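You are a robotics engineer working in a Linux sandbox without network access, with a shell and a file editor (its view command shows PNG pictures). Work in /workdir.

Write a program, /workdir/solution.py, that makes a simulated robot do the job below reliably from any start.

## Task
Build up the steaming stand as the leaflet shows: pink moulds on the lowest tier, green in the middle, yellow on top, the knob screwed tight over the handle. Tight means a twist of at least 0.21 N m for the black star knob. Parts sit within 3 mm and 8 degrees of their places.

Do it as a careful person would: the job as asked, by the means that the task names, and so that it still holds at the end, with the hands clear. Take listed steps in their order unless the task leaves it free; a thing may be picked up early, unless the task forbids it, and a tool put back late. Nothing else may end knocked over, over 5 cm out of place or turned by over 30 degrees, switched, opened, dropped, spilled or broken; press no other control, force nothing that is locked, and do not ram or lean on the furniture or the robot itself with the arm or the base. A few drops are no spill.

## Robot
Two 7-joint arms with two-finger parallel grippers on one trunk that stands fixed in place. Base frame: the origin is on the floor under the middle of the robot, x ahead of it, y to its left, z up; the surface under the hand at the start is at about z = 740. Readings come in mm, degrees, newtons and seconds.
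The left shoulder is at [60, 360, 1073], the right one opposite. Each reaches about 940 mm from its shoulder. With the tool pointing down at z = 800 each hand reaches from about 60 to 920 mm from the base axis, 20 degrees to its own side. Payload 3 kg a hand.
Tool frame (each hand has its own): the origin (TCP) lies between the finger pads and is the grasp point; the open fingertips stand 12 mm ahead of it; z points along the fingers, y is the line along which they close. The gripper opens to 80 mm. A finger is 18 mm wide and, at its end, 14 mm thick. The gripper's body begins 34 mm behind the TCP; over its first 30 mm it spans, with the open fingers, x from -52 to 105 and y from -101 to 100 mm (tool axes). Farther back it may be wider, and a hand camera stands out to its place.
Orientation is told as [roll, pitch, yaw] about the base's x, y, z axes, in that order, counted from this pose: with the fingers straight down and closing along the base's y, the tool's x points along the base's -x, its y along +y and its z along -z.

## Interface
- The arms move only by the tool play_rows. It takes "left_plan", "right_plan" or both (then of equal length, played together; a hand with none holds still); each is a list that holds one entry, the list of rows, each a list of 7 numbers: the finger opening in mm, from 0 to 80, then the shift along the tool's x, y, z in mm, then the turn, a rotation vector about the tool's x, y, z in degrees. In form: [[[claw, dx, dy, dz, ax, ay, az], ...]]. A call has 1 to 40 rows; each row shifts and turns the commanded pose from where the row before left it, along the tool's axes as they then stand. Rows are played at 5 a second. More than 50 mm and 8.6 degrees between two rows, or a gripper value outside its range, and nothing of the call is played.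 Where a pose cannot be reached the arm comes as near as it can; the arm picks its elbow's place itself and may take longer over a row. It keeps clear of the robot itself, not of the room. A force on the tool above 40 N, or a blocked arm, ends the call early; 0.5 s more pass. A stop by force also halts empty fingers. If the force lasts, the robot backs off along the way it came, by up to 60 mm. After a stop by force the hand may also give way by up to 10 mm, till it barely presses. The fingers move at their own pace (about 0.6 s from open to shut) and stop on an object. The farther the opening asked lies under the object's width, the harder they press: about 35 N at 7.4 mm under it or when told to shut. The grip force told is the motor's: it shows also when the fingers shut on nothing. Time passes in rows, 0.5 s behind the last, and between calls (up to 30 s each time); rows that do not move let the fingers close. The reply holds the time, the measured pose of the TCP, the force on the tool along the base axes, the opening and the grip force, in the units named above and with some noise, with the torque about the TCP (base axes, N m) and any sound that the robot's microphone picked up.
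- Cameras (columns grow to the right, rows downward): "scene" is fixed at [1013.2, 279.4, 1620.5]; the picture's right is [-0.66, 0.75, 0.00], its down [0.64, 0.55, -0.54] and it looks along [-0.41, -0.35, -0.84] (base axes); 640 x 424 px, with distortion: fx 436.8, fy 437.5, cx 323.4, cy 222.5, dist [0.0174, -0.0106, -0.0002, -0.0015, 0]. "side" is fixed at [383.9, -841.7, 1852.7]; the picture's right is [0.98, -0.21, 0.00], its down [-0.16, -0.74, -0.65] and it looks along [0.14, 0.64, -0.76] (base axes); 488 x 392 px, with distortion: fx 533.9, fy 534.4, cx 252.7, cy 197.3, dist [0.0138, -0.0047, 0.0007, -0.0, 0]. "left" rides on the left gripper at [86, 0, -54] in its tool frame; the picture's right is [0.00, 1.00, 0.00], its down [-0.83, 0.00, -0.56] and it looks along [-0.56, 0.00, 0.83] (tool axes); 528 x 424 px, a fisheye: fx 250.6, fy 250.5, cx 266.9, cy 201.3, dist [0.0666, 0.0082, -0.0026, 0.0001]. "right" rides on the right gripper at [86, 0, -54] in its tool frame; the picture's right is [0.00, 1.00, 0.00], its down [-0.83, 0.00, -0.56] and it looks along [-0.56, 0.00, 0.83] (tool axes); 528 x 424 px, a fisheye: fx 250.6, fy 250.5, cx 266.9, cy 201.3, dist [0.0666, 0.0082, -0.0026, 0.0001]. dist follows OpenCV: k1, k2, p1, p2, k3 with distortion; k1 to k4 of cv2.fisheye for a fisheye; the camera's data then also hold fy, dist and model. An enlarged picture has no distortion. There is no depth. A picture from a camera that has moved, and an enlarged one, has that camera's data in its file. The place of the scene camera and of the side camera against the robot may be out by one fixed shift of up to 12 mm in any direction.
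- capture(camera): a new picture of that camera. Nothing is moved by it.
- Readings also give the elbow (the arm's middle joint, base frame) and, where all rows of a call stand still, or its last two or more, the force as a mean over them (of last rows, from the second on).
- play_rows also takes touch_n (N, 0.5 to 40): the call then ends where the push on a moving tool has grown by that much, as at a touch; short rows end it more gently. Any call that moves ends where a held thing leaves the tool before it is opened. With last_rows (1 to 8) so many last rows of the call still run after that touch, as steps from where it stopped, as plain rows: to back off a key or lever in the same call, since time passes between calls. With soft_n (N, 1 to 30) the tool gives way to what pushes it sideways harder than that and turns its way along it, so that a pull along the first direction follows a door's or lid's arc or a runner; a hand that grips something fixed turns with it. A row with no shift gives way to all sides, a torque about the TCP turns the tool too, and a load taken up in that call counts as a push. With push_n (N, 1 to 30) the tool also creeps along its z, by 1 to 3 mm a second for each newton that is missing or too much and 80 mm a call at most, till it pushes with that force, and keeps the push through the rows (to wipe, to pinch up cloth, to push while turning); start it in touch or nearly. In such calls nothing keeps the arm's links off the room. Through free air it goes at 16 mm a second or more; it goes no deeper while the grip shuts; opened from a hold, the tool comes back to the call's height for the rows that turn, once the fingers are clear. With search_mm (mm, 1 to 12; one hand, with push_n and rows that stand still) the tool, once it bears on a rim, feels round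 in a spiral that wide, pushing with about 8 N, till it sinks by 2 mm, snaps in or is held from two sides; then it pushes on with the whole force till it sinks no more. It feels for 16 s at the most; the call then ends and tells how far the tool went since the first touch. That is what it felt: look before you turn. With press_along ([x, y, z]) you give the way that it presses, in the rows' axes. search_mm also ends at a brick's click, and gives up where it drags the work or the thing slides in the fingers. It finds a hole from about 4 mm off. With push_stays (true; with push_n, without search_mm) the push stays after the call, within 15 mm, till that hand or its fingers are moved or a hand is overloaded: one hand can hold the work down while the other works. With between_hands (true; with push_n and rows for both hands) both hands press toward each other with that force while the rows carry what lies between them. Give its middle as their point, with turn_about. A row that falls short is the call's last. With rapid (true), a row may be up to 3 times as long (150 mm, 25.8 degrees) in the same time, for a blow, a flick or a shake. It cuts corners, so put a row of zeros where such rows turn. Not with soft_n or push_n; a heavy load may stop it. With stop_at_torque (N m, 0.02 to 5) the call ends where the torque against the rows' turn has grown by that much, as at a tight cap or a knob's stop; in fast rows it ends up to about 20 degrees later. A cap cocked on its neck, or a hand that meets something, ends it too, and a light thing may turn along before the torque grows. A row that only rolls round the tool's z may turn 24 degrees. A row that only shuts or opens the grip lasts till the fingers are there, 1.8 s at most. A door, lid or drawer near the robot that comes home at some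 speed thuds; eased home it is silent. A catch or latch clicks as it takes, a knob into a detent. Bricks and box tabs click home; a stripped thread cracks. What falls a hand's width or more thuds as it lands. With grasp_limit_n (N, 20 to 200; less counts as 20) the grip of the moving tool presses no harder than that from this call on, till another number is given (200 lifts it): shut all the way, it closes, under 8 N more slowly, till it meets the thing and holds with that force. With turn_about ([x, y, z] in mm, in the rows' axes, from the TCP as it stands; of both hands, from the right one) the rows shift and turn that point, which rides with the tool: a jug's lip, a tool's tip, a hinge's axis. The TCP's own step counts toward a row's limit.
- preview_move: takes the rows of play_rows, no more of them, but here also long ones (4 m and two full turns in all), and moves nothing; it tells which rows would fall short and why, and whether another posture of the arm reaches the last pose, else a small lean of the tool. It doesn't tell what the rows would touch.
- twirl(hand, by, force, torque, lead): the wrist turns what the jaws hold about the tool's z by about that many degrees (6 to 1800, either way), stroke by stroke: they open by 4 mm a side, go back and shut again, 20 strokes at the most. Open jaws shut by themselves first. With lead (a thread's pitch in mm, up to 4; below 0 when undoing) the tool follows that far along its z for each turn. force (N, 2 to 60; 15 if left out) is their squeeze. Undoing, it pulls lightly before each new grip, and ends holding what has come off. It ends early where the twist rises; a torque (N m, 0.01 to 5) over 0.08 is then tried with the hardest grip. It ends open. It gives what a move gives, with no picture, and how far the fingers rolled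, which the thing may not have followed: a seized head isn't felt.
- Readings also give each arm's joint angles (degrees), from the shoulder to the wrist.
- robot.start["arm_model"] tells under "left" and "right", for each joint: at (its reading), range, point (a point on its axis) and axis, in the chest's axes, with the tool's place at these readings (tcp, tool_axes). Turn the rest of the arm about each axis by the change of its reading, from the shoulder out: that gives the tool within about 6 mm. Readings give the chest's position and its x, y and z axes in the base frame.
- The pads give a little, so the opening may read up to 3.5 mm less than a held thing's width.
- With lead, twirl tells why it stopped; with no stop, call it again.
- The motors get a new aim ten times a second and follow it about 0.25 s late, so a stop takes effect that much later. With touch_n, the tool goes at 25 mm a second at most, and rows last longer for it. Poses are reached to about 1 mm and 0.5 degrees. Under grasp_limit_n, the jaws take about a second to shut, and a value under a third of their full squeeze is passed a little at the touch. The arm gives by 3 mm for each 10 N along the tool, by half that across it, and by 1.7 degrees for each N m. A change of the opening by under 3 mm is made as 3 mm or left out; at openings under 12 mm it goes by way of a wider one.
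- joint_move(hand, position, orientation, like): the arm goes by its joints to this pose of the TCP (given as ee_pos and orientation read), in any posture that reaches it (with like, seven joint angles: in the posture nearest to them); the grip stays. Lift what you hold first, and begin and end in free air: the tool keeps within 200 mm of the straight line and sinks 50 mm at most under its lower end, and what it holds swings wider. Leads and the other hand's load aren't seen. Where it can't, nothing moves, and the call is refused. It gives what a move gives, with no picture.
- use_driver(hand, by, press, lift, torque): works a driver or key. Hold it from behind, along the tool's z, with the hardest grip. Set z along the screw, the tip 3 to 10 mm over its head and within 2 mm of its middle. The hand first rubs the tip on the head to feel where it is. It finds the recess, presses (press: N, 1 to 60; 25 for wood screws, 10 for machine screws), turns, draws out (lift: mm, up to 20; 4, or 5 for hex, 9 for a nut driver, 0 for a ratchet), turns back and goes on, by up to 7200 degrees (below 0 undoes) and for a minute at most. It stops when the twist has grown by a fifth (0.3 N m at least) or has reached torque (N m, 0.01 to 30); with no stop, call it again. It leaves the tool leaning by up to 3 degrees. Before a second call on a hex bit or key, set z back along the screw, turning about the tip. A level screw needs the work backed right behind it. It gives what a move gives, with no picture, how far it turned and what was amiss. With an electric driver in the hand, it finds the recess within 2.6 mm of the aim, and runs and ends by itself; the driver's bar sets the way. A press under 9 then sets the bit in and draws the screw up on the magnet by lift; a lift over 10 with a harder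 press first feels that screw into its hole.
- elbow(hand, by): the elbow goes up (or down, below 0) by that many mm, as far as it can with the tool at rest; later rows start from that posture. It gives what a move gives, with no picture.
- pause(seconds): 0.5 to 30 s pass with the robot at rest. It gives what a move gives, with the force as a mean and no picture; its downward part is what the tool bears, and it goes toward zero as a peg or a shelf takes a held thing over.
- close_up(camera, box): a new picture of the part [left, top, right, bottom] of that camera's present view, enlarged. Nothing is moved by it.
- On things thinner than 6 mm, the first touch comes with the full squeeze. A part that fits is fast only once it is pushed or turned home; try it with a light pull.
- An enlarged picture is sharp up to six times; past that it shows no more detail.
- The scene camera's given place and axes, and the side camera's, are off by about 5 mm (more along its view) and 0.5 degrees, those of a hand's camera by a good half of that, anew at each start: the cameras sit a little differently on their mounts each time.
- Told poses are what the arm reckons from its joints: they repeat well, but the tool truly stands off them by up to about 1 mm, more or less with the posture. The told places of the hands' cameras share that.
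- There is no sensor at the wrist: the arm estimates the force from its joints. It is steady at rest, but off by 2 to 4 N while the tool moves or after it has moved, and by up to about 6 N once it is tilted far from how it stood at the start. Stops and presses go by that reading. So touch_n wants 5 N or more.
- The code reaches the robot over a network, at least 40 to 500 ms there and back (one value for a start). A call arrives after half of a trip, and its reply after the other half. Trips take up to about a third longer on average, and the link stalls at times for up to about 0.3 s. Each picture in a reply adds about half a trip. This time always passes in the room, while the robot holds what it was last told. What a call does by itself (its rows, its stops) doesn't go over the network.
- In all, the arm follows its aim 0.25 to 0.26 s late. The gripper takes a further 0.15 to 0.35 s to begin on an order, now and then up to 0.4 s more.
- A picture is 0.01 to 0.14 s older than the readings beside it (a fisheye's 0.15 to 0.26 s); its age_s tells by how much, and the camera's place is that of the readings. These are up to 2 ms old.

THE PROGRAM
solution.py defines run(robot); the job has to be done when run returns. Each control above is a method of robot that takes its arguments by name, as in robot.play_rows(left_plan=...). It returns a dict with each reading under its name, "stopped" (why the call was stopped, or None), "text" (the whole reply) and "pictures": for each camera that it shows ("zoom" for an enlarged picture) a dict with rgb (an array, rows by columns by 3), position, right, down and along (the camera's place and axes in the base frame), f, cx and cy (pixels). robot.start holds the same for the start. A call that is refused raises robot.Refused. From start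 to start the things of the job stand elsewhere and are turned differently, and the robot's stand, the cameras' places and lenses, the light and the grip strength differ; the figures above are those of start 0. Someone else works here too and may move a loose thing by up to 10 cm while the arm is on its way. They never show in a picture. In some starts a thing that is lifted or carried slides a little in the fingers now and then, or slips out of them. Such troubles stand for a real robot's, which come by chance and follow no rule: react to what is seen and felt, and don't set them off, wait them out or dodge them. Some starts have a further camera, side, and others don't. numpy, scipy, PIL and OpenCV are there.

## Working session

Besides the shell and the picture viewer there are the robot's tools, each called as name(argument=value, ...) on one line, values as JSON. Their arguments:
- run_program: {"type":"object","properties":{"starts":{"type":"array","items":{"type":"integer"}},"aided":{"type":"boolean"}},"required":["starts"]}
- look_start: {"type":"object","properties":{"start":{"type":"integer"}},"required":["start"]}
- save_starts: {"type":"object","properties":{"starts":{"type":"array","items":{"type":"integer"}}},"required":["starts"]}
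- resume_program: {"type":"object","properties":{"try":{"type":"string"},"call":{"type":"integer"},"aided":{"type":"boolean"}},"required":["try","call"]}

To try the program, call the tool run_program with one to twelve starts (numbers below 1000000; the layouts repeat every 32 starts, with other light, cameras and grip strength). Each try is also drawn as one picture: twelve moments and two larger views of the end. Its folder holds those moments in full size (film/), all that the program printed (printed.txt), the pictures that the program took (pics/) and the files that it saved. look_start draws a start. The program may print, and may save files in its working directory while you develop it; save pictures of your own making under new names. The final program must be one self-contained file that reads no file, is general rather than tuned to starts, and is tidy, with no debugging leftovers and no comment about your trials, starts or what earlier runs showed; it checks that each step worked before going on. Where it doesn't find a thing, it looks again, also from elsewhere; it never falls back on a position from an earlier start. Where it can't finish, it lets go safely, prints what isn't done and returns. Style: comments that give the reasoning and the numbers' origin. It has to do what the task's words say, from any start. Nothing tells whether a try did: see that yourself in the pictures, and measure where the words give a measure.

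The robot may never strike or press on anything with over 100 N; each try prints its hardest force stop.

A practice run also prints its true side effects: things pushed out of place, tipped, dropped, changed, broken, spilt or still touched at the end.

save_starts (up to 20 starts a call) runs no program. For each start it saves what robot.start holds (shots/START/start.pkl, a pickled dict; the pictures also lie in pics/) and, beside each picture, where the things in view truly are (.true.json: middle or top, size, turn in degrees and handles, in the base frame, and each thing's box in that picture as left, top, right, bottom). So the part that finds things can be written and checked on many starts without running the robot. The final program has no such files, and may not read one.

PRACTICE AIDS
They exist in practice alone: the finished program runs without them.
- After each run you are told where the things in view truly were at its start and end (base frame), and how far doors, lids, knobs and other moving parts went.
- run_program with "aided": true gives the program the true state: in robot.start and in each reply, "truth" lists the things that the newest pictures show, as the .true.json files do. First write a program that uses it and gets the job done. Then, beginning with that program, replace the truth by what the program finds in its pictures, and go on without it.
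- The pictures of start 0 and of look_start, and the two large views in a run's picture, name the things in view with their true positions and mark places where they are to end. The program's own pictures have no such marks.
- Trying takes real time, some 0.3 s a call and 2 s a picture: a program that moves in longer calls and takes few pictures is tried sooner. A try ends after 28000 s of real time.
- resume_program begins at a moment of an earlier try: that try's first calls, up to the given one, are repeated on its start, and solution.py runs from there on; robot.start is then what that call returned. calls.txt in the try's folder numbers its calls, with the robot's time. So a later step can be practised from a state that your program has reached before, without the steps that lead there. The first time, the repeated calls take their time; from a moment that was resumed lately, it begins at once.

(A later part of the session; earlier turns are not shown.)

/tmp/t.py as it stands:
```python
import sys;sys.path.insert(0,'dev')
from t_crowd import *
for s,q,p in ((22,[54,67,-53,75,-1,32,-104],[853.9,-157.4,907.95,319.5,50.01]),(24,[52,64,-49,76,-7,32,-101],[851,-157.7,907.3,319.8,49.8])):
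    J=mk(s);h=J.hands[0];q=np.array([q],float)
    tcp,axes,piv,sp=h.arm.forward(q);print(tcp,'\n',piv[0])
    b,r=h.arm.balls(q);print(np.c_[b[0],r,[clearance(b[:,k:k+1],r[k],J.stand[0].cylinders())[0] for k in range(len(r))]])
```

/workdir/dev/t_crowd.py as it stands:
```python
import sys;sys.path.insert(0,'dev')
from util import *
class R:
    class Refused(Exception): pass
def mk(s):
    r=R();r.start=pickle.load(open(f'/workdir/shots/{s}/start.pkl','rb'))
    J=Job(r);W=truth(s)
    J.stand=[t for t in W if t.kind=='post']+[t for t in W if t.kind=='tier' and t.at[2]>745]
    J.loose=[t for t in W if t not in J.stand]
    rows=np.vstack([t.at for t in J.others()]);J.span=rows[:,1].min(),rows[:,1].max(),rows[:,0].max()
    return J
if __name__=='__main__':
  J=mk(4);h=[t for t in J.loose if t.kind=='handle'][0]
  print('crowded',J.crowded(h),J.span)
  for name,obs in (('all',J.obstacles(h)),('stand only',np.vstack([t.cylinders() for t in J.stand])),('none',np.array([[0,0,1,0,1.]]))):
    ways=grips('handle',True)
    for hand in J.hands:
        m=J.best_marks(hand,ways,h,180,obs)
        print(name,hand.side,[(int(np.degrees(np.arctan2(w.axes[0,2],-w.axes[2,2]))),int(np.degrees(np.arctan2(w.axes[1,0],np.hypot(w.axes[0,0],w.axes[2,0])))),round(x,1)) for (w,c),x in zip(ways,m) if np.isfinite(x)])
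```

```bash
cd /workdir; cut -c1-260 runs/042_start8/exp.txt | head -50; ls dev/tails; cat dev/tails/exp*.py 2>/dev/null | head -40
```

```text
  start          T1:z837,t0,y-1 T2:z883,t0,y-1 T3:z913,t0,y0 g0:z821,t0,d0 g1:z821,t0,d0 g2:z821,t0,d0 g3:z821,t0,d0 y0:z867,t0,d0 y1:z867,t0,d0 y2:z867,t0,d0 y3:z867,t0,d0
360 3 t20 [722.7  -22.1  947.66  61.79   0.7 ] 45.2 [ 0.8  0.2 -0.2] ([724.0, -23.0], -88.0, 0) None fingers rolled: 360.0 strokes: 3
360 3 t30 [722.7  -21.9  946.16  61.38   1.1 ] 45.2 [2.5 1.  1.1] ([724.0, -23.0], -88.0, 0) None fingers rolled: 360.0 strokes: 4
360 3 t31 [723.   -20.5  944.96  61.66   1.2 ] 45.2 [0.8 0.5 0.2] ([724.0, -22.0], -88.0, 0) None fingers rolled: 360.0 strokes: 4
360 3 t32 [723.3  -20.3  944.86  61.16   1.4 ] 45.2 [1.3 1.1 0.5] ([724.0, -21.0], -88.0, 0) None fingers rolled: 360.0 strokes: 4
                 T3:z913,t0,y-1
-360 3 t27 [723.5  -20.6  946.66 241.78  -1.3 ] 44.9 [ 0.1  0.3 -0.5] ([725.0, -20.0], -88.0, 0) None fingers rolled: -360.0 strokes: 3
                 T3:z913,t0,y0
-360 3 t35 [723.7  -20.5  948.56 242.1   -0.9 ] 44.9 [ 0.9  0.7 -1. ] ([725.0, -20.0], -88.0, 0) None fingers rolled: -360.0 strokes: 3
-360 3 t36 [724.1  -20.3  950.16 242.12  -1.1 ] 44.9 [0.8 0.7 1. ] ([725.0, -20.0], -88.0, 0) None fingers rolled: -360.0 strokes: 3
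360 2 t22 [723.7  -20.2  948.76  61.82   1.2 ] 44.9 [0.3 0.3 0.7] ([725.0, -20.0], -88.0, 0) None fingers rolled: 360.0 strokes: 3
360 2 t31 [723.2  -19.6  947.16  61.64   1.5 ] 44.9 [0.8 0.3 1.8] ([725.0, -20.0], -88.0, 0) None fingers rolled: 360.0 strokes: 4
                 T3:z913,t0,y-1
360 2 t30 [723.5  -19.   946.16  61.75   1.3 ] 44.9 [ 1.1  0.1 -0.4] ([724.0, -20.0], -88.0, 0) None fingers rolled: 360.0 strokes: 4
                 T3:z913,t0,y0
-360 6 t27 [723.4  -19.9  947.46 241.64  -1.  ] 44.9 [ 0.3  1.1 -0.2] ([724.0, -20.0], -89.0, 0) None fingers rolled: -360.0 strokes: 3
-360 6 t36 [723.3  -19.3  948.26 241.93  -0.6 ] 44.9 [1.8 0.8 0.4] ([724.0, -20.0], -89.0, 0) None fingers rolled: -360.0 strokes: 3
-360 6 t46 [722.8  -18.8  949.76 242.12  -0.5 ] 44.9 [0.1 0.1 1. ] ([724.0, -19.0], -89.0, 0) None fingers rolled: -360.0 strokes: 5
360 6 t21 [722.3  -18.3  948.06  62.01   0.3 ] 44.9 [ 1.8 -1.5  1.8] ([724.0, -18.0], -88.0, 0) None fingers rolled: 360.0 strokes: 3
360 6 t30 [721.3  -17.4  946.76  61.23   0.5 ] 44.9 [ 0.2  0.7 -0.2] ([724.0, -18.0], -88.0, 0) None fingers rolled: 360.0 strokes: 4
360 6 t32 [720.6  -17.4  945.06  61.22   0.3 ] 45.2 [ 2.3 -0.4  0.5] ([722.0, -18.0], -89.0, 0) None fingers rolled: 360.0 strokes: 4
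                 y0:z867,t0,d-2 y1:z867,t0,d-2
debug.py
exp.py
gather.py
rec.py
t2.py
t3.py
t4.py
t6.py
t7.py
t8.py

_X=open('exp.txt','a')
def _say(*a): _print(*a,file=_X,flush=True)
def _snap(robot):
    r=robot._r.capture(camera='scene');T=r['truth'];_C[0]+=1
    b=[x for x in T if 'base' in x['name']][0];c=np.array(b['centre']);S={}
    for x in T:
        d=np.array(x['centre'])-c
        if np.hypot(*d[:2])>85 or x is b or x['centre'][2]<800: continue
        if 'mould' in x['name']: k=x['name'][0]+str(int((np.degrees(np.arctan2(d[1],d[0]))-b['yaw'])%360//90))
        else: k='T%d'%round((x['centre'][2]-790)/46)
        S[k]=(x['centre'][2],x['tilt'],x['yaw'] if k[0]!='T' else wrap(x['yaw']-b['yaw'],90),d[:2])
    _B[0]=(b['centre'][:2],b['yaw'],b['tilt'])
    return S
_B=[0]
_LAST=[{}]
def _see(robot,label):
    A,B=_LAST[0],_snap(robot);_LAST[0]=B
    _say(f'  {label:14s}',' '.join(f"{k}:z{B[k][0]:.0f},t{B[k][1]},"+(f"y{B[k][2]:.0f}" if k[0]=='T' else f"d{wrap(B[k][2]-A[k][2]) if k in A else 0:.0f}") for k in sorted(B)))
    return any(v[1]>8 or (k in A and k[0]!="T" and abs(v[0]-A[k][0])>6) for k,v in B.items())
def _resume(robot,path,side):
    robot=_Robot(robot);J=_restore(robot,path)
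    for h in J.hands: h.read(robot.start)
    h=[h for h in J.hands if h.side==side][0];h.claw=0.0;h.held=None
    return robot,J,h
def _news(robot,label):
    """Reports only what has changed; returns the largest turn of a mould."""
    A,B=_LAST[0],_snap(robot);_LAST[0]=B
    d={k:abs(wrap(B[k][2]-A[k][2])) if k in A else 0 for k in B}
    ch=[k for k in sorted(B) if k not in A or d[k]>(1.5 if k[0]!='T' else 0.5) or abs(B[k][0]-A[k][0])>1.5 or abs(B[k][1]-A[k][1])>1.5]
    if ch: _say(f'  {label:14s}',' '.join(f"{k}:z{B[k][0]:.0f},t{B[k][1]},"+(f"y{B[k][2]:.0f}" if k[0]=='T' else f"d{wrap(B[k][2]-A[k][2]) if k in A else 0:.0f}") for k in ch))
    return max(d.values())
```

```bash
cd /workdir; sed -n 1125,1182p runs/047_start4/log.txt | cut -c1-260 | head -60
```

```text
  play c568 right 5  -> [605.7  173.3  799.68 271.9   -0.1 ] w 46.0 F [-0.6  0.4  1.6] J [ 30  62  23  65 -24  57 -37] 
  play c569 right 5 {'touch_n': 7.0} -> [604.5  172.4  760.18 271.9   -0.2 ] w 46.0 F [-0.1 -0.4  2.6] J [ 30  66  22  63 -24  55 -37] 
  play c570 right 1  -> [604.5  172.5  760.28 271.9   -0.2 ] w 29.2 F [0.  1.  1.9] J [ 31  66  22  63 -24  55 -38] 
  play c571 right 1  -> [604.4  172.5  760.28 271.9   -0.2 ] w 29.2 F [0.  0.9 1.9] J [ 31  66  22  63 -24  55 -38] 
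  play c572 right 15  -> [693.3   32.1  967.08 270.3   -0.1 ] w 29.2 F [-0.1 -0.1  0.6] J [ 14  45  26  72 -20  68 -49] 
   WATCH c573 base [695. -38.] -90.0 tier:z883 t0 y1 | tier:z837 t0 y1 | handle:z913 t0 y0
fit 246 right knob 1 m 0.88 s 0.94 at [693.1   32.81 946.23] yaw 0.8 lean 0.05 d [-0.23  0.05 -0.57]
fit 247 right knob 1 m 0.89 s 0.94 at [693.1   32.79 946.24] yaw 0.89 lean 0.04 d [-0.23  0.04 -0.56]
   WATCH c574 base [695. -38.] -90.0 tier:z883 t0 y1 | tier:z837 t0 y1 | handle:z913 t0 y0
fit 248 right post 1 m 0.97 s 0.92 at [694.87 -38.29 740.  ] yaw -0.01 lean 0.0 d [ 2.09 -2.03 -0.  ]
fit 249 right post 1 m 0.97 s 0.92 at [694.87 -38.29 740.  ] yaw -0.0 lean 0.0 d [-0.41  0.47 -0.  ]
  play c575 right 8  -> [694.5  -39.2  960.08 269.3   -0.1 ] w 29.2 F [0.7 0.  0.8] J [  6  38  26  84 -18  62 -53] 
  play c576 right 5 {'touch_n': 7.0} -> [694.6  -39.   947.08 269.8   -0.  ] w 29.2 F [-0.8  0.7  2.7] J [  7  39  26  85 -18  61 -53] stopped in row 2 (right hand): TOUCH
left 0 6.83
== screw_down c576 t=1180 right
   CALL twirl {'hand': 'right', 'by': 1000.0, 'force': 3, 'lead': 1.25} | None | fingers rolled: 1000.0 strokes: 7
twirl 45.1 {'stopped': None, 'clock': 1242.6, 'fingers rolled': 1000.0, 'strokes': 7}
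   WATCH c578 base [695. -39.] -90.0 tier:z883 t0 y1 | tier:z837 t0 y1 | handle:z913 t0 y0
PEEK twirl []
   CALL twirl {'hand': 'right', 'by': 1000.0, 'force': 3, 'lead': 1.25} | None | fingers rolled: 970.0 strokes: 6
twirl 45.1 {'stopped': None, 'clock': 1304.7, 'fingers rolled': 970.0, 'strokes': 6}
   WATCH c580 BAD base [695. -38.] -90.0 tier:z883 t0 y0 | g1:dz6 t26 dyaw-41 | g2:dz0 t0 dyaw24 | g3:dz6 t27 dyaw-3 | g0:dz0 t0 dyaw-4 | tier:z837 t0 y1 | handle:z913 t0 y0
PEEK twirl []
   CALL twirl {'hand': 'right', 'by': 145.0, 'force': 3, 'lead': 1.25} | None | fingers rolled: 145.0 strokes: 3
twirl 45.1 {'stopped': None, 'clock': 1327.4, 'fingers rolled': 145.0, 'strokes': 3}
   WATCH c582 BAD base [695. -39.] -90.0 tier:z883 t0 y0 | g1:dz6 t26 dyaw0 | g3:dz6 t27 dyaw0 | tier:z837 t0 y1 | handle:z913 t0 y0
PEEK twirl []
  play c583 right 1  -> [695.5  -38.6  939.68 133.7   -0.1 ] w 45.1 F [-0.8  0.5  0.7] J [30 37 -3 85  2 59 72] 
  play c584 right 1  -> [695.5  -38.6  939.58 133.7   -0.1 ] w 45.1 F [-1.   0.5  0.7] J [30 37 -3 85  2 59 72] 
  play c585 right 18  -> [695.4  -38.8  939.88 241.8   -0.1 ] w 45.1 F [0.6 1.  0.5] J [ 15  37  15  85 -10  59 -29] 
  play c586 right 1  -> [695.1  -38.7  939.88 241.7   -0.1 ] w 31.3 F [1.2 1.3 1.3] J [ 15  37  15  85 -10  59 -29] 
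  play c587 right 1  -> [695.1  -38.7  939.88 241.7   -0.1 ] w 31.3 F [1.3 1.4 1.4] J [ 15  37  15  85 -10  59 -29] 
   CALL play_rows {'stop_at_torque': 0.3, 'push_n': 15, 'push_stays': True} | stopped in row 24 (right hand): the torque grew by the amount asked; the commanded pose is now the measured one | right joints allow a turn about the tool's z of: [70.0, -290.0] stop
  play c588 right 26 {'stop_at_torque': 0.3, 'push_n': 15, 'push_stays': True} -> [696.9  -38.7  939.28 148.9   -0.3 ] w 29.2 F [ 0.1 -1.   2.5] J [28 36 -1 86  1 57 57] stopped in row 24 (right hand): the torque grew by the amount asked; the commanded pose is
  play c589 right 4 {'push_n': 15, 'push_stays': True} -> [696.9  -38.6  939.18 149.    -0.3 ] w 29.2 F [-4.1 -3.3 15.5] J [28 36 -1 86  1 57 57] 
  play c590 right 1 {'push_n': 15, 'push_stays': True} -> [697.   -38.3  939.18 148.21  -0.5 ] w 29.2 F [-4.8 -2.8 15.7] J [28 36 -1 86  1 57 58] 
  play c591 right 1 {'push_n': 15, 'push_stays': True} -> [697.6  -37.   939.28 146.01  -0.3 ] w 29.2 F [-0.1  0.5 10.8] J [28 36 -2 86  1 57 60] 
  play c592 right 1 {'push_n': 15, 'push_stays': True} -> [697.9  -36.8  939.28 144.21  -0.5 ] w 29.2 F [ 0.7  0.4 13.8] J [28 36 -2 86  1 57 62] 
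  play c593 right 1 {'push_n': 15, 'push_stays': True} -> [697.9  -36.7  939.18 142.61  -0.4 ] w 29.4 F [ 0.9  1.3 16.6] J [28 36 -2 86  2 57 63] 
  play c594 right 1 {'push_n': 15, 'push_stays': True} -> [697.9  -36.8  939.18 140.41  -0.4 ] w 29.4 F [ 0.5 -0.5 14.2] J [29 36 -2 86  2 57 66] 
  play c595 right 1 {'push_n': 15, 'push_stays': True} -> [698.3  -36.3  939.18 138.41  -0.3 ] w 29.4 F [-0.9 -0.6 17. ] J [29 37 -3 86  2 57 67] 
  play c596 right 1 {'push_n': 15, 'push_stays': True} -> [698.3  -36.6  939.18 136.01  -0.4 ] w 29.4 F [ 0.9  0.5 13.5] J [30 36 -3 86  2 57 70] 
  play c597 right 1 {'push_n': 15, 'push_stays': True} -> [698.3  -36.8  939.18 134.51  -0.4 ] w 29.4 F [-2.7 -0.3 17.2] J [30 36 -4 86  2 57 71] 
  play c598 right 6 {'push_n': 1} -> [698.   -37.4  939.28 133.81  -0.4 ] w 29.4 F [0.8 3.3 1.8] J [30 36 -4 85  2 57 72] 
  play c599 right 1  -> [697.8  -38.2  939.08 133.2   -0.4 ] w 46.2 F [0.2 1.4 1.9] J [30 36 -4 86  3 57 72] 
  play c600 right 1  -> [697.8  -38.2  939.18 133.3   -0.4 ] w 46.2 F [0.3 1.5 1.9] J [30 36 -4 86  3 57 72] 
  play c601 right 1  -> [697.6  -37.9  939.08 149.6   -0.4 ] w 46.2 F [0.  0.1 2.5] J [28 36 -1 86  1 57 57] 
  play c602 right 1  -> [697.8  -38.1  939.08 147.3   -0.4 ] w 46.2 F [0.9 0.8 1.9] J [28 36 -1 86  1 57 59] 
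  play c603 right 1  -> [697.8  -38.1  939.08 145.4   -0.4 ] w 46.2 F [0.3 0.9 1.5] J [28 36 -2 86  1 57 61] 
  play c604 right 1  -> [697.8  -38.1  939.08 143.1   -0.4 ] w 46.2 F [0.6 0.2 0.9] J [28 36 -2 86  1 57 63] 
  play c605 right 1  -> [697.8  -38.   939.08 141.2   -0.4 ] w 46.2 F [ 0.9 -0.4  0.5] J [29 36 -2 86  2 57 65] 
  play c606 right 1  -> [696.8  -38.3  938.98 139.4   -0.4 ] w 46.2 F [ 0.8 -0.7  1. ] J [29 36 -3 86  2 57 66] 
  play c607 right 1  -> [697.5  -38.4  939.48 137.2    0.  ] w 46.2 F [ 1.1 -0.8 -0.1] J [29 37 -3 85  2 58 68] 
  play c608 right 1  -> [697.1  -38.4  939.08 135.3   -0.3 ] w 46.2 F [ 1.7 -0.2  1.5] J [30 36 -4 86  2 57 70] 
  play c609 right 1  -> [697.2  -38.5  939.18 133.4   -0.3 ] w 46.2 F [ 0.  -0.1  1. ] J [30 36 -4 86  3 57 72] 
twist 0.42 -0.0
   WATCH c610 BAD base [696. -36.] -99.0 tier:z883 t0 y-1 | g1:dz6 t22 dyaw-3 | g3:dz6 t27 dyaw-2 | g0:dz0 t0 dyaw-4 | tier:z837 t0 y0 | handle:z913 t0 y-1
PEEK tighten []
```

```bash
cd /workdir; for t in t2 t3 t4 t6 t8; do echo "--- $t"; head -40 dev/tails/$t.py | cut -c1-200; done; ls runs | tail -40 | tr '\n' ' '; for f in runs/*/exp.txt; do echo $f $(wc -l < $f); done
```

```text
--- t2


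def run(robot):
    robot=_Robot(robot);J=_restore(robot,'/workdir/runs/013_start1/state112.pkl')
    J.survey()
    hd=[t for t in J.loose if t.kind=='handle'][0];h=J.hands[0]
    for k,(yaw,tilt,d) in enumerate(((180,0,160),(260,0,200),(340,0,160),(120,20,200),(220,40,170),(300,0,250))):
        if J.face(h,hd.at,d,yaw,tilt): _dump(f'handle{k}.pkl',h.look(hd.points(OUTLINES['handle'][:,:3]*1.1)),[hd],None,[],0)
    post=J.stand[0]
    for k,(yaw,tilt,d) in enumerate(((180,0,150),(260,0,150),(340,0,150),(220,40,150))):
        if J.face(h,post.at+(0,0,STUD_TOP),d,yaw,tilt): _dump(f'post{k}.pkl',h.look(np.vstack([circle(12, post.at[2] + z, 8, post.at) for z in (POST_TOP, STUD_TOP)])),[post],None,[],0)
    for kind in ('tier','tier','handle','knob'):
        hand,seat=J.fetch(kind,'')
        (J.screw_on if kind=='knob' else J.slide_on)(hand)
--- t3


def run(robot):
    robot=_Robot(robot);J=_restore(robot,'/workdir/runs/020_start1/state197.pkl')
    h=J.hands[1]
    J.screw_on(h)
    def tr():
        T={x['name'].split()[-1]:x for x in robot.capture(camera='left')['truth']}
        return ' '.join(f"{k}={T[k]['yaw']:.0f}/{T[k]['tilt']}" for k in ('base','knob') if k in T)
    log('STEPS',tr())
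    h.move(raised(h.pose,-40));h.grip(0);M=[]
    h.play(np.zeros((5,6)),push_n=20,push_stays=True)
    for k in range(16):
        h.play(rolls(-3,24),push_n=20,push_stays=True);M.append(f'{h.pose[3]:.0f}:{h.twist}'+(f'(w{h.width} z{h.pose[2]:.0f} {tr()})' if k%4==3 else ''))
    log('STEPS',' '.join(M))
    h.ease();h.grip(46);h.move(raised(h.pose,40))
--- t4

def run(robot):
    robot=_Robot(robot);J=_restore(robot,'/workdir/runs/025_start5/state288.pkl')
    h=J.hands[1];h.move(np.array([700,32,1000,12,35.]));p0=h.pose.copy();A=h.axes.copy();cum=np.zeros(3)
    def go(d,n=1,tail=0,**o):
        nonlocal cum
        cum=cum+d;h.play(np.vstack([np.tile(np.r_[A.T@np.array(d,float)/n,0,0,0],(n,1)),still(tail)]),**o)
        log('E',np.array(d,float),n,tail,'err',h.pose[:3]-p0[:3]-cum,h.pose[3:]-p0[3:],'F',h.force)
    for k in range(3): go((0,0,0))
    for k in range(6): go((0,0,-2))
    for k in range(6): go((0.5,0,0))
    for k in range(6): go((0,-0.5,0))
    for k in range(4): go((0,0,2),1,3)
    for k in range(4): go((0,0,-0.1),1,1)
    for k in range(4): go((0,0,30*(-1)**k),1,1)
    for k in range(4): go((0,0,30*(-1)**k),8,1)
    for k in range(4): go((0,0,-4),1,1,touch_n=7)
--- t6

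def run(robot):
    robot,J,h=_resume(robot,'/workdir/runs/035_start9/state155.pkl','left')
    p=h.pose.copy()
    _see(robot,'start')
    for rep in range(6):
        for dz in (3,3.5,4,4.5,5,5.5,6,7) if rep<2 else (7,):
            row=np.r_[h.axes.T@(0,0,-dz+(last if rep<2 and dz>3 else 0)),0,0,0];last=dz
            n=int(np.linalg.norm(row)/0.7)+1
            h.play(np.vstack([np.tile(row/n,(n,1)),still(3)]))
            if _see(robot,f'down {dz} {h.pose[2]-p[2]:.1f} F{h.force}'): return
        h.move(p,step=0.7)
        if _see(robot,'up'): return
--- t8

def run(robot):
    import json
    out=open('exp.json','w');rng=np.random.default_rng(int(abs(robot.start['left_ee_pos'][0])*10))
    J=Job(robot);J.span=(-300,300,900)
    def shift(h,d,n,**o):
        rows=np.tile(np.r_[h.axes.T@d/n,0,0,0],(n,1));h.play(np.vstack([rows,still(3)]),**o)
    for h in J.hands:
        J.use(h);done=0
        for _ in range(12):
            if done>=4: break
            p=np.array([rng.uniform(600,720),rng.uniform(-120,120),1000,0,rng.choice([25,35,45])]);p[3]=rng.choice(h.yaws(15))
            ob=np.array([[600,0,2000,TABLE,TABLE+200.]])
            m=h.rate(p[None],64,ob)
            if not m[0]>16 or not h.go(p[None],m,ob): continue
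            done+=1
            for v in 'ABCDABCD':
                g=p+np.r_[rng.uniform(-2,2,2),0,0,0]
                h.move(raised(p,35));h.move(raised(g,10),touch_n=7);E=[h.pose-raised(g,10)]
                g=g+np.r_[rng.normal(0,0.3,2),0,0,0]
                if v=='A':
                    h.move(raised(g,3),touch_n=7);E.append(h.pose-raised(g,3))
                    h.move(raised(g,-0.7),step=0.6,touch_n=7)
                elif v=='B':
                    shift(h,raised(g,3)[:3]-h.pose[:3],2,touch_n=7);E.append(h.pose-raised(g,3))
                    shift(h,np.array([0,0,g[2]-0.7-h.pose[2]]),6,touch_n=7)
                elif v=='C':
                    shift(h,raised(g,3)[:3]-h.pose[:3],2,touch_n=7);E.append(h.pose-raised(g,3))
                    shift(h,raised(g,-0.7)[:3]-h.pose[:3],6,touch_n=7)
                else:
                    for z in (6,4,2.5,1.3,0.3):
                        shift(h,raised(g,z)[:3]-h.pose[:3],2,touch_n=7);E.append(h.pose-raised(g,z))
                    shift(h,raised(g,-0.7)[:3]-h.pose[:3],2,touch_n=7)
                E.append(h.pose-raised(g,-0.7))
                out.write(json.dumps([v,h.side,list(p),np.round(E,2).tolist()])+'\n');out.flush()
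027_start5 028_start5 029_start5 030_start5 031_start5 032_start27 032_start5 032_start8 032_start9 033_start5 034_start5 035_start1 035_start5 035_start8 035_start9 036_start9 037_start9 038_start9 039_start9 040_start1 040_start5 040_start8 040_start9 041_start8 042_start8 043_start11 043_start12 043_start13 043_start6 044_start11 044_start6 045_start15 045_start17 045_start19 045_start21 046_start17 047_start22 047_start24 047_start27 047_start4 runs/033_start5/exp.txt 40
runs/036_start9/exp.txt 5
runs/037_start9/exp.txt 24
runs/038_start9/exp.txt 37
runs/039_start9/exp.txt 27
runs/041_start8/exp.txt 22
runs/042_start8/exp.txt 22
```

```bash
cd /workdir; for s in 15 19 21; do echo "--- $s"; grep -E "CALL twirl" runs/045_start$s/log.txt | sed 's/.*| \(.*\) | /\1 | /' | cut -c1-150 | head -12; grep -c "CALL twirl" runs/045_start$s/log.txt; done; sed -n 715,722p runs/047_start24/log.txt | cut -c1-220
```

```text
--- 15
the twist at the wrist rose to the torque asked for | fingers rolled: 95.0 strokes: 4 stopped: the twist at the wrist rose to the torque asked for
the twist at the wrist rose to the torque asked for | fingers rolled: 2.0 strokes: 2 stopped: the twist at the wrist rose to the torque asked for
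the twist at the wrist rose to the torque asked for | fingers rolled: 23.0 strokes: 2 stopped: the twist at the wrist rose to the torque asked for
the twist at the wrist rose to the torque asked for | fingers rolled: 19.0 strokes: 2 stopped: the twist at the wrist rose to the torque asked for
the twist at the wrist rose to the torque asked for | fingers rolled: 62.0 strokes: 4 stopped: the twist at the wrist rose to the torque asked for
the twist at the wrist rose to the torque asked for | fingers rolled: 32.0 strokes: 2 stopped: the twist at the wrist rose to the torque asked for
the twist at the wrist rose to the torque asked for | fingers rolled: 9.0 strokes: 2 stopped: the twist at the wrist rose to the torque asked for
the twist at the wrist rose to the torque asked for | fingers rolled: 240.0 strokes: 10 stopped: the twist at the wrist rose to the torque asked for
the twist at the wrist rose to the torque asked for | fingers rolled: 13.0 strokes: 2 stopped: the twist at the wrist rose to the torque asked for
the twist at the wrist rose to the torque asked for | fingers rolled: 251.0 strokes: 10 stopped: the twist at the wrist rose to the torque asked for
the twist at the wrist rose to the torque asked for | fingers rolled: 71.0 strokes: 3 stopped: the twist at the wrist rose to the torque asked for
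the twist at the wrist rose to the torque asked for | fingers rolled: 158.0 strokes: 6 stopped: the twist at the wrist rose to the torque asked for
30
--- 19
the twist at the wrist rose to the torque asked for | fingers rolled: 71.0 strokes: 3 stopped: the twist at the wrist rose to the torque asked for
the twist at the wrist rose to the torque asked for | fingers rolled: 150.0 strokes: 6 stopped: the twist at the wrist rose to the torque asked for
the twist at the wrist rose to the torque asked for | fingers rolled: 12.0 strokes: 2 stopped: the twist at the wrist rose to the torque asked for
the twist at the wrist rose to the torque asked for | fingers rolled: 13.0 strokes: 2 stopped: the twist at the wrist rose to the torque asked for
the twist at the wrist rose to the torque asked for | fingers rolled: 12.0 strokes: 2 stopped: the twist at the wrist rose to the torque asked for
the twist at the wrist rose to the torque asked for | fingers rolled: 19.0 strokes: 2 stopped: the twist at the wrist rose to the torque asked for
the twist at the wrist rose to the torque asked for | fingers rolled: 18.0 strokes: 2 stopped: the twist at the wrist rose to the torque asked for
the twist at the wrist rose to the torque asked for | fingers rolled: 8.0 strokes: 2 stopped: the twist at the wrist rose to the torque asked for
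the twist at the wrist rose to the torque asked for | fingers rolled: 198.0 strokes: 8 stopped: the twist at the wrist rose to the torque asked for
the twist at the wrist rose to the torque asked for | fingers rolled: 9.0 strokes: 2 stopped: the twist at the wrist rose to the torque asked for
the twist at the wrist rose to the torque asked for | fingers rolled: 75.0 strokes: 3 stopped: the twist at the wrist rose to the torque asked for
the twist at the wrist rose to the torque asked for | fingers rolled: 157.0 strokes: 6 stopped: the twist at the wrist rose to the torque asked for
30
--- 21
the twist at the wrist rose to the torque asked for | fingers rolled: 64.0 strokes: 3 stopped: the twist at the wrist rose to the torque asked for
the twist at the wrist rose to the torque asked for | fingers rolled: 2.0 strokes: 2 stopped: the twist at the wrist rose to the torque asked for
the twist at the wrist rose to the torque asked for | fingers rolled: 9.0 strokes: 2 stopped: the twist at the wrist rose to the torque asked for
the twist at the wrist rose to the torque asked for | fingers rolled: 23.0 strokes: 2 stopped: the twist at the wrist rose to the torque asked for
the twist at the wrist rose to the torque asked for | fingers rolled: 3.0 strokes: 2 stopped: the twist at the wrist rose to the torque asked for
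the twist at the wrist rose to the torque asked for | fingers rolled: 2.0 strokes: 2 stopped: the twist at the wrist rose to the torque asked for
the twist at the wrist rose to the torque asked for | fingers rolled: 20.0 strokes: 2 stopped: the twist at the wrist rose to the torque asked for
the twist at the wrist rose to the torque asked for | fingers rolled: 9.0 strokes: 2 stopped: the twist at the wrist rose to the torque asked for
the twist at the wrist rose to the torque asked for | fingers rolled: 9.0 strokes: 2 stopped: the twist at the wrist rose to the torque asked for
the twist at the wrist rose to the torque asked for | fingers rolled: 9.0 strokes: 2 stopped: the twist at the wrist rose to the torque asked for
10
  play c358 right 1  -> [646.   -28.5  939.72 220.6    0.1 ] w 45.4 F [1.  0.6 1.8] J [18 30 13 96 -6 54 -7] 
  play c359 right 1  -> [646.   -28.5  939.72 220.6    0.1 ] w 45.4 F [1.  0.6 1.8] J [18 30 13 96 -6 54 -7] 
  play c360 right 8  -> [645.9  -28.9  940.22 249.1    0.2 ] w 45.4 F [ 0.4 -0.3  0.9] J [ 15  31  17  97 -11  55 -33] 
  play c361 right 1  -> [646.   -29.   940.22 249.1    0.2 ] w 30.9 F [ 1.  -0.5  0.7] J [ 15  31  17  96 -11  55 -33] 
  play c362 right 1  -> [646.   -29.   940.22 249.1    0.2 ] w 30.9 F [ 1.1 -0.7  0.9] J [ 15  31  17  96 -11  55 -33] 
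   CALL play_rows {'stop_at_torque': 0.3, 'push_n': 15, 'push_stays': True} | stopped in row 17 (right hand): the torque grew by the amount asked; the commanded pose is now the measured one | right joints allow a turn ab
  play c363 right 26 {'stop_at_torque': 0.3, 'push_n': 15, 'push_stays': True} -> [646.   -26.7  940.32 188.6   -0.2 ] w 30.9 F [0.8 0.1 0.6] J [24 30  7 97 -4 54 24] stopped in row 17 (right hand): the torque grew by th
  play c364 right 4 {'push_n': 15, 'push_stays': True} -> [646.1  -26.6  940.32 188.9   -0.4 ] w 30.9 F [-4.1 -3.2 15.9] J [24 30  7 97 -4 53 23] 
```

```bash
cd /workdir; cat dev/t_crowd.py | head -30; cat dev/fake.py | head -120; cat dev/dry.sh; cat dev/ed.py; cat dev/tails/rec.py
```

```text
import sys;sys.path.insert(0,'dev')
from util import *
class R:
    class Refused(Exception): pass
def mk(s):
    r=R();r.start=pickle.load(open(f'/workdir/shots/{s}/start.pkl','rb'))
    J=Job(r);W=truth(s)
    J.stand=[t for t in W if t.kind=='post']+[t for t in W if t.kind=='tier' and t.at[2]>745]
    J.loose=[t for t in W if t not in J.stand]
    rows=np.vstack([t.at for t in J.others()]);J.span=rows[:,1].min(),rows[:,1].max(),rows[:,0].max()
    return J
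if __name__=='__main__':
  J=mk(4);h=[t for t in J.loose if t.kind=='handle'][0]
  print('crowded',J.crowded(h),J.span)
  for name,obs in (('all',J.obstacles(h)),('stand only',np.vstack([t.cylinders() for t in J.stand])),('none',np.array([[0,0,1,0,1.]]))):
    ways=grips('handle',True)
    for hand in J.hands:
        m=J.best_marks(hand,ways,h,180,obs)
        print(name,hand.side,[(int(np.degrees(np.arctan2(w.axes[0,2],-w.axes[2,2]))),int(np.degrees(np.arctan2(w.axes[1,0],np.hypot(w.axes[0,0],w.axes[2,0])))),round(x,1)) for (w,c),x in zip(ways,m) if np.isfinite(x)])
"""Kinematic dry run of the whole job with vision stubbed."""
import sys;sys.path.insert(0,'/workdir/dev')
import core,time,pickle,traceback
from util import *
class R:
    class Refused(Exception): pass
def dry(s,seed=0,verbose=False,jitter=0):
    rng=np.random.default_rng(1000*seed+s)
    r=R();r.start=pickle.load(open(f'/workdir/shots/{s}/start.pkl','rb'))
    J=Job(r);W=truth(s)
    J.stand=[t for t in W if t.kind=='post']+[t for t in W if t.kind=='tier' and t.at[2]>745]
    J.loose=[t for t in W if t not in J.stand]
    K=pickle.load(open('/workdir/dev/knobs.pkl','rb'))[s]
    if K is not None: J.loose.append(Thing('knob',np.r_[K[:2],TABLE],turn(z=rng.uniform(0,45))))
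    def free(t,at): return clearance(np.array([[at]]),np.abs(t.moved(np.zeros(3)).cylinders()[:,:2]).max()*1.42+t.cylinders()[:,2].max() if t.kind!='post' else 88,np.vstack([o.cylinders() for o in J.others(t,*(J.stand if t.kind=='post' else []))]))[0]
    for (kind,col),n in J.missing().items():
        for _ in range(n):
            t=Thing(kind,np.zeros(3),turn(z=rng.uniform(0,360)),col)
            while True:
                at=np.r_[rng.uniform(360,800 if kind=='knob' else 870),rng.uniform(-410,150),TABLE]
                if free(t,at)>25: break
            t.at=at;J.loose.append(t)
    if jitter:
        for t in [J.stand[0]]+list(rng.choice(J.loose,3,replace=False)):
            for _ in range(30):
                a=rng.uniform(0,7);at=t.at+rng.uniform(30,100)*np.r_[np.cos(a),np.sin(a),0]
                if free(t,at)>10 and at[0]<885 and -430<at[1]<200:
                    if t.kind=='post': J.follow(t,t.moved(at,turn(z=rng.uniform(-15,15))@t.axes))
                    else: t.at=at
                    break
    rows=np.vstack([t.at for t in J.others()]);J.span=rows[:,1].min(),rows[:,1].max(),rows[:,0].max()
    S=dict(gap=99,slack=99,rows=0,ev=[],where='')
    def move(self,*goals,step=45.,**o):
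        for g in goals:
            ch=g-self.pose;n=int(np.ceil(max(np.linalg.norm(ch[:3])/20,np.hypot(*ch[3:])/8,0.1)));S['rows']+=n/2+1
            P=np.linspace(self.pose,g,n+1)[1:]
            post,sl=self.arm.follow(self.joints,P[None]);self.joints=post[0,-1]
            obs=np.vstack([t.cylinders() for t in J.others(S.get('target'))])
            gap=self.gaps(P,post[0],hand_skin(self.claw if self.claw else self.width),obs).min()
            if gap<S['gap']: S['gap']=gap;S['where']=S.get('step')+(f' {sys._getframe(1).f_code.co_name}/{sys._getframe(2).f_code.co_name}/{sys._getframe(3).f_code.co_name} {self.side} {np.round(P[0])} {np.round(g)}' if gap<0.5 else '')
            if verbose and sl[0]<4 and S.setdefault('n',0)<4: S['n']+=1;print('   slack',round(sl[0],1) if np.isfinite(sl[0]) else sl[0],S.get('step'),[sys._getframe(k).f_code.co_name for k in (1,2,3)],self.side,np.round(self.pose),np.round(g),np.round(post[0,0]),np.round(self.joints))
            S['slack']=min(S['slack'],sl[0])
            self.pose=g.copy();self.axes=tool_axes(g)
        if self.claw: self.width=self.claw
    def grip(self,o):
        self.claw=float(o);self.width=o or GRASPS[S['target'].kind].width-1.3
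    def reset(self):
        self.joints=self.arm.follow(self.arm.home,np.linspace(self.home,self.rest,13)[None,1:])[0][0,-1];self.pose=self.rest.copy();self.axes=tool_axes(self.pose)
    Hand.move=move;Hand.grip=grip;Hand.look=lambda self,p=None:None
    core.find_near=lambda v,g,*a:g.moved(g.at+np.r_[rng.normal(0,0.8,2),0])
    def ffit(v,things,spread,others=(),bearing=0,play=0): return Fit(things,1,1)
    core.fit=ffit
    def held(self,h,v=None):
        p=h.carried();h.hold(p.moved(p.at+[rng.normal(0,.5),rng.normal(0,.5),-abs(rng.normal(0,1))*(v is not None or p.kind!='mould')],turn(*(tool_axes(h.pose)[:,1]*rng.normal(0,0.6)))@p.axes))
    Job.see_held=held;Job.survey=lambda *a:None;Job.find_stand=lambda *a:None
    Job.see_stand=Job.search_stand=lambda *a,**k:True;core.seems_seated=lambda *a,**k:True;Job.inspect=lambda s:True;Hand.reset=reset;core.sweep=lambda v,t,*a:t
    if not hasattr(Job,'_pick'): Job._pick=Job.pick
    def pick(self,h,t,g):
        S['target']=t;S['step']=t.name;S['ev'].append(f'{t.name[0]}{h.side[0].upper()}{np.degrees(np.arctan2(g.axes[0,2],-g.axes[2,2])):.0f}')
        Job._pick(self,h,t,g);S['target']=None
    Job.pick=pick
    if not hasattr(Job,'_carry'): Job._carry=Job.carry_stand
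    def carry(self,sh):
        S['target']=self.stand[0];S['step']='post';S['ev'].append(f'[carry {np.round(sh[:2])}]');Job._carry(self,sh);S['target']=None
    Job.carry_stand=carry
    def screw(self,h):
        self.let_be(h);h.grip(46);h.move(raised(h.pose,40));self.tight=True
    Job.screw_down=screw
    core.print=lambda *a:S['ev'].append('['+str(a[0])[9:]+']')
    t=time.time()
    Job.take_stock=lambda *a:None
    e=J.build();J.leave();res='FAIL '+str(e) if e else 'ok'
    print(s,res,f"gap {S['gap']:.1f} ({S['where']}) slack {S['slack']:.0f} rows {S['rows']:.0f} cpu {time.time()-t:.0f}",' '.join(S['ev']) if verbose or res!='ok' else [e for e in S['ev'] if e[0]=='['] or '',len(S['ev']),flush=True)
    return J
if __name__=='__main__':
    a=sys.argv[1:];seed=int(a[0]);S=[int(x) for x in a[1:]]
    for s in S: dry(s,seed,len(S)<5,seed>0)
#!/bin/bash
cd /workdir; export OMP_NUM_THREADS=1 OPENBLAS_NUM_THREADS=1
python3 dev/fake.py $1 $(seq 0 2 31) > /tmp/d0.txt 2>&1 & python3 dev/fake.py $1 $(seq 1 2 31) > /tmp/d1.txt 2>&1; wait; cat /tmp/d0.txt /tmp/d1.txt | sort -n | cut -c1-330
M='/workdir/dev/src/20_motion.py';V='/workdir/dev/src/30_vision.py';J='/workdir/dev/src/40_job.py';P='/workdir/dev/src/10_parts.py'
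def sub(path, old, new):
    s=open(path).read()
    assert s.count(old)==1, (path, old[:70], s.count(old))
    open(path,'w').write(s.replace(old,new))
def between(path, start, end, new):
    s=open(path).read()
    assert s.count(start)==1, (start, s.count(start))
    a=s.index(start);b=s.index(end,a+1)
    open(path,'w').write(s[:a]+new+s[b:])


def run(robot):
    _R.append(_Robot(robot));J=_restore(_R[0],'/workdir/runs/045_start17/state302.pkl')
    for h in J.hands: h.read(robot.start)
    J.setbacks=1
    print('result',J.build());J.leave()
```

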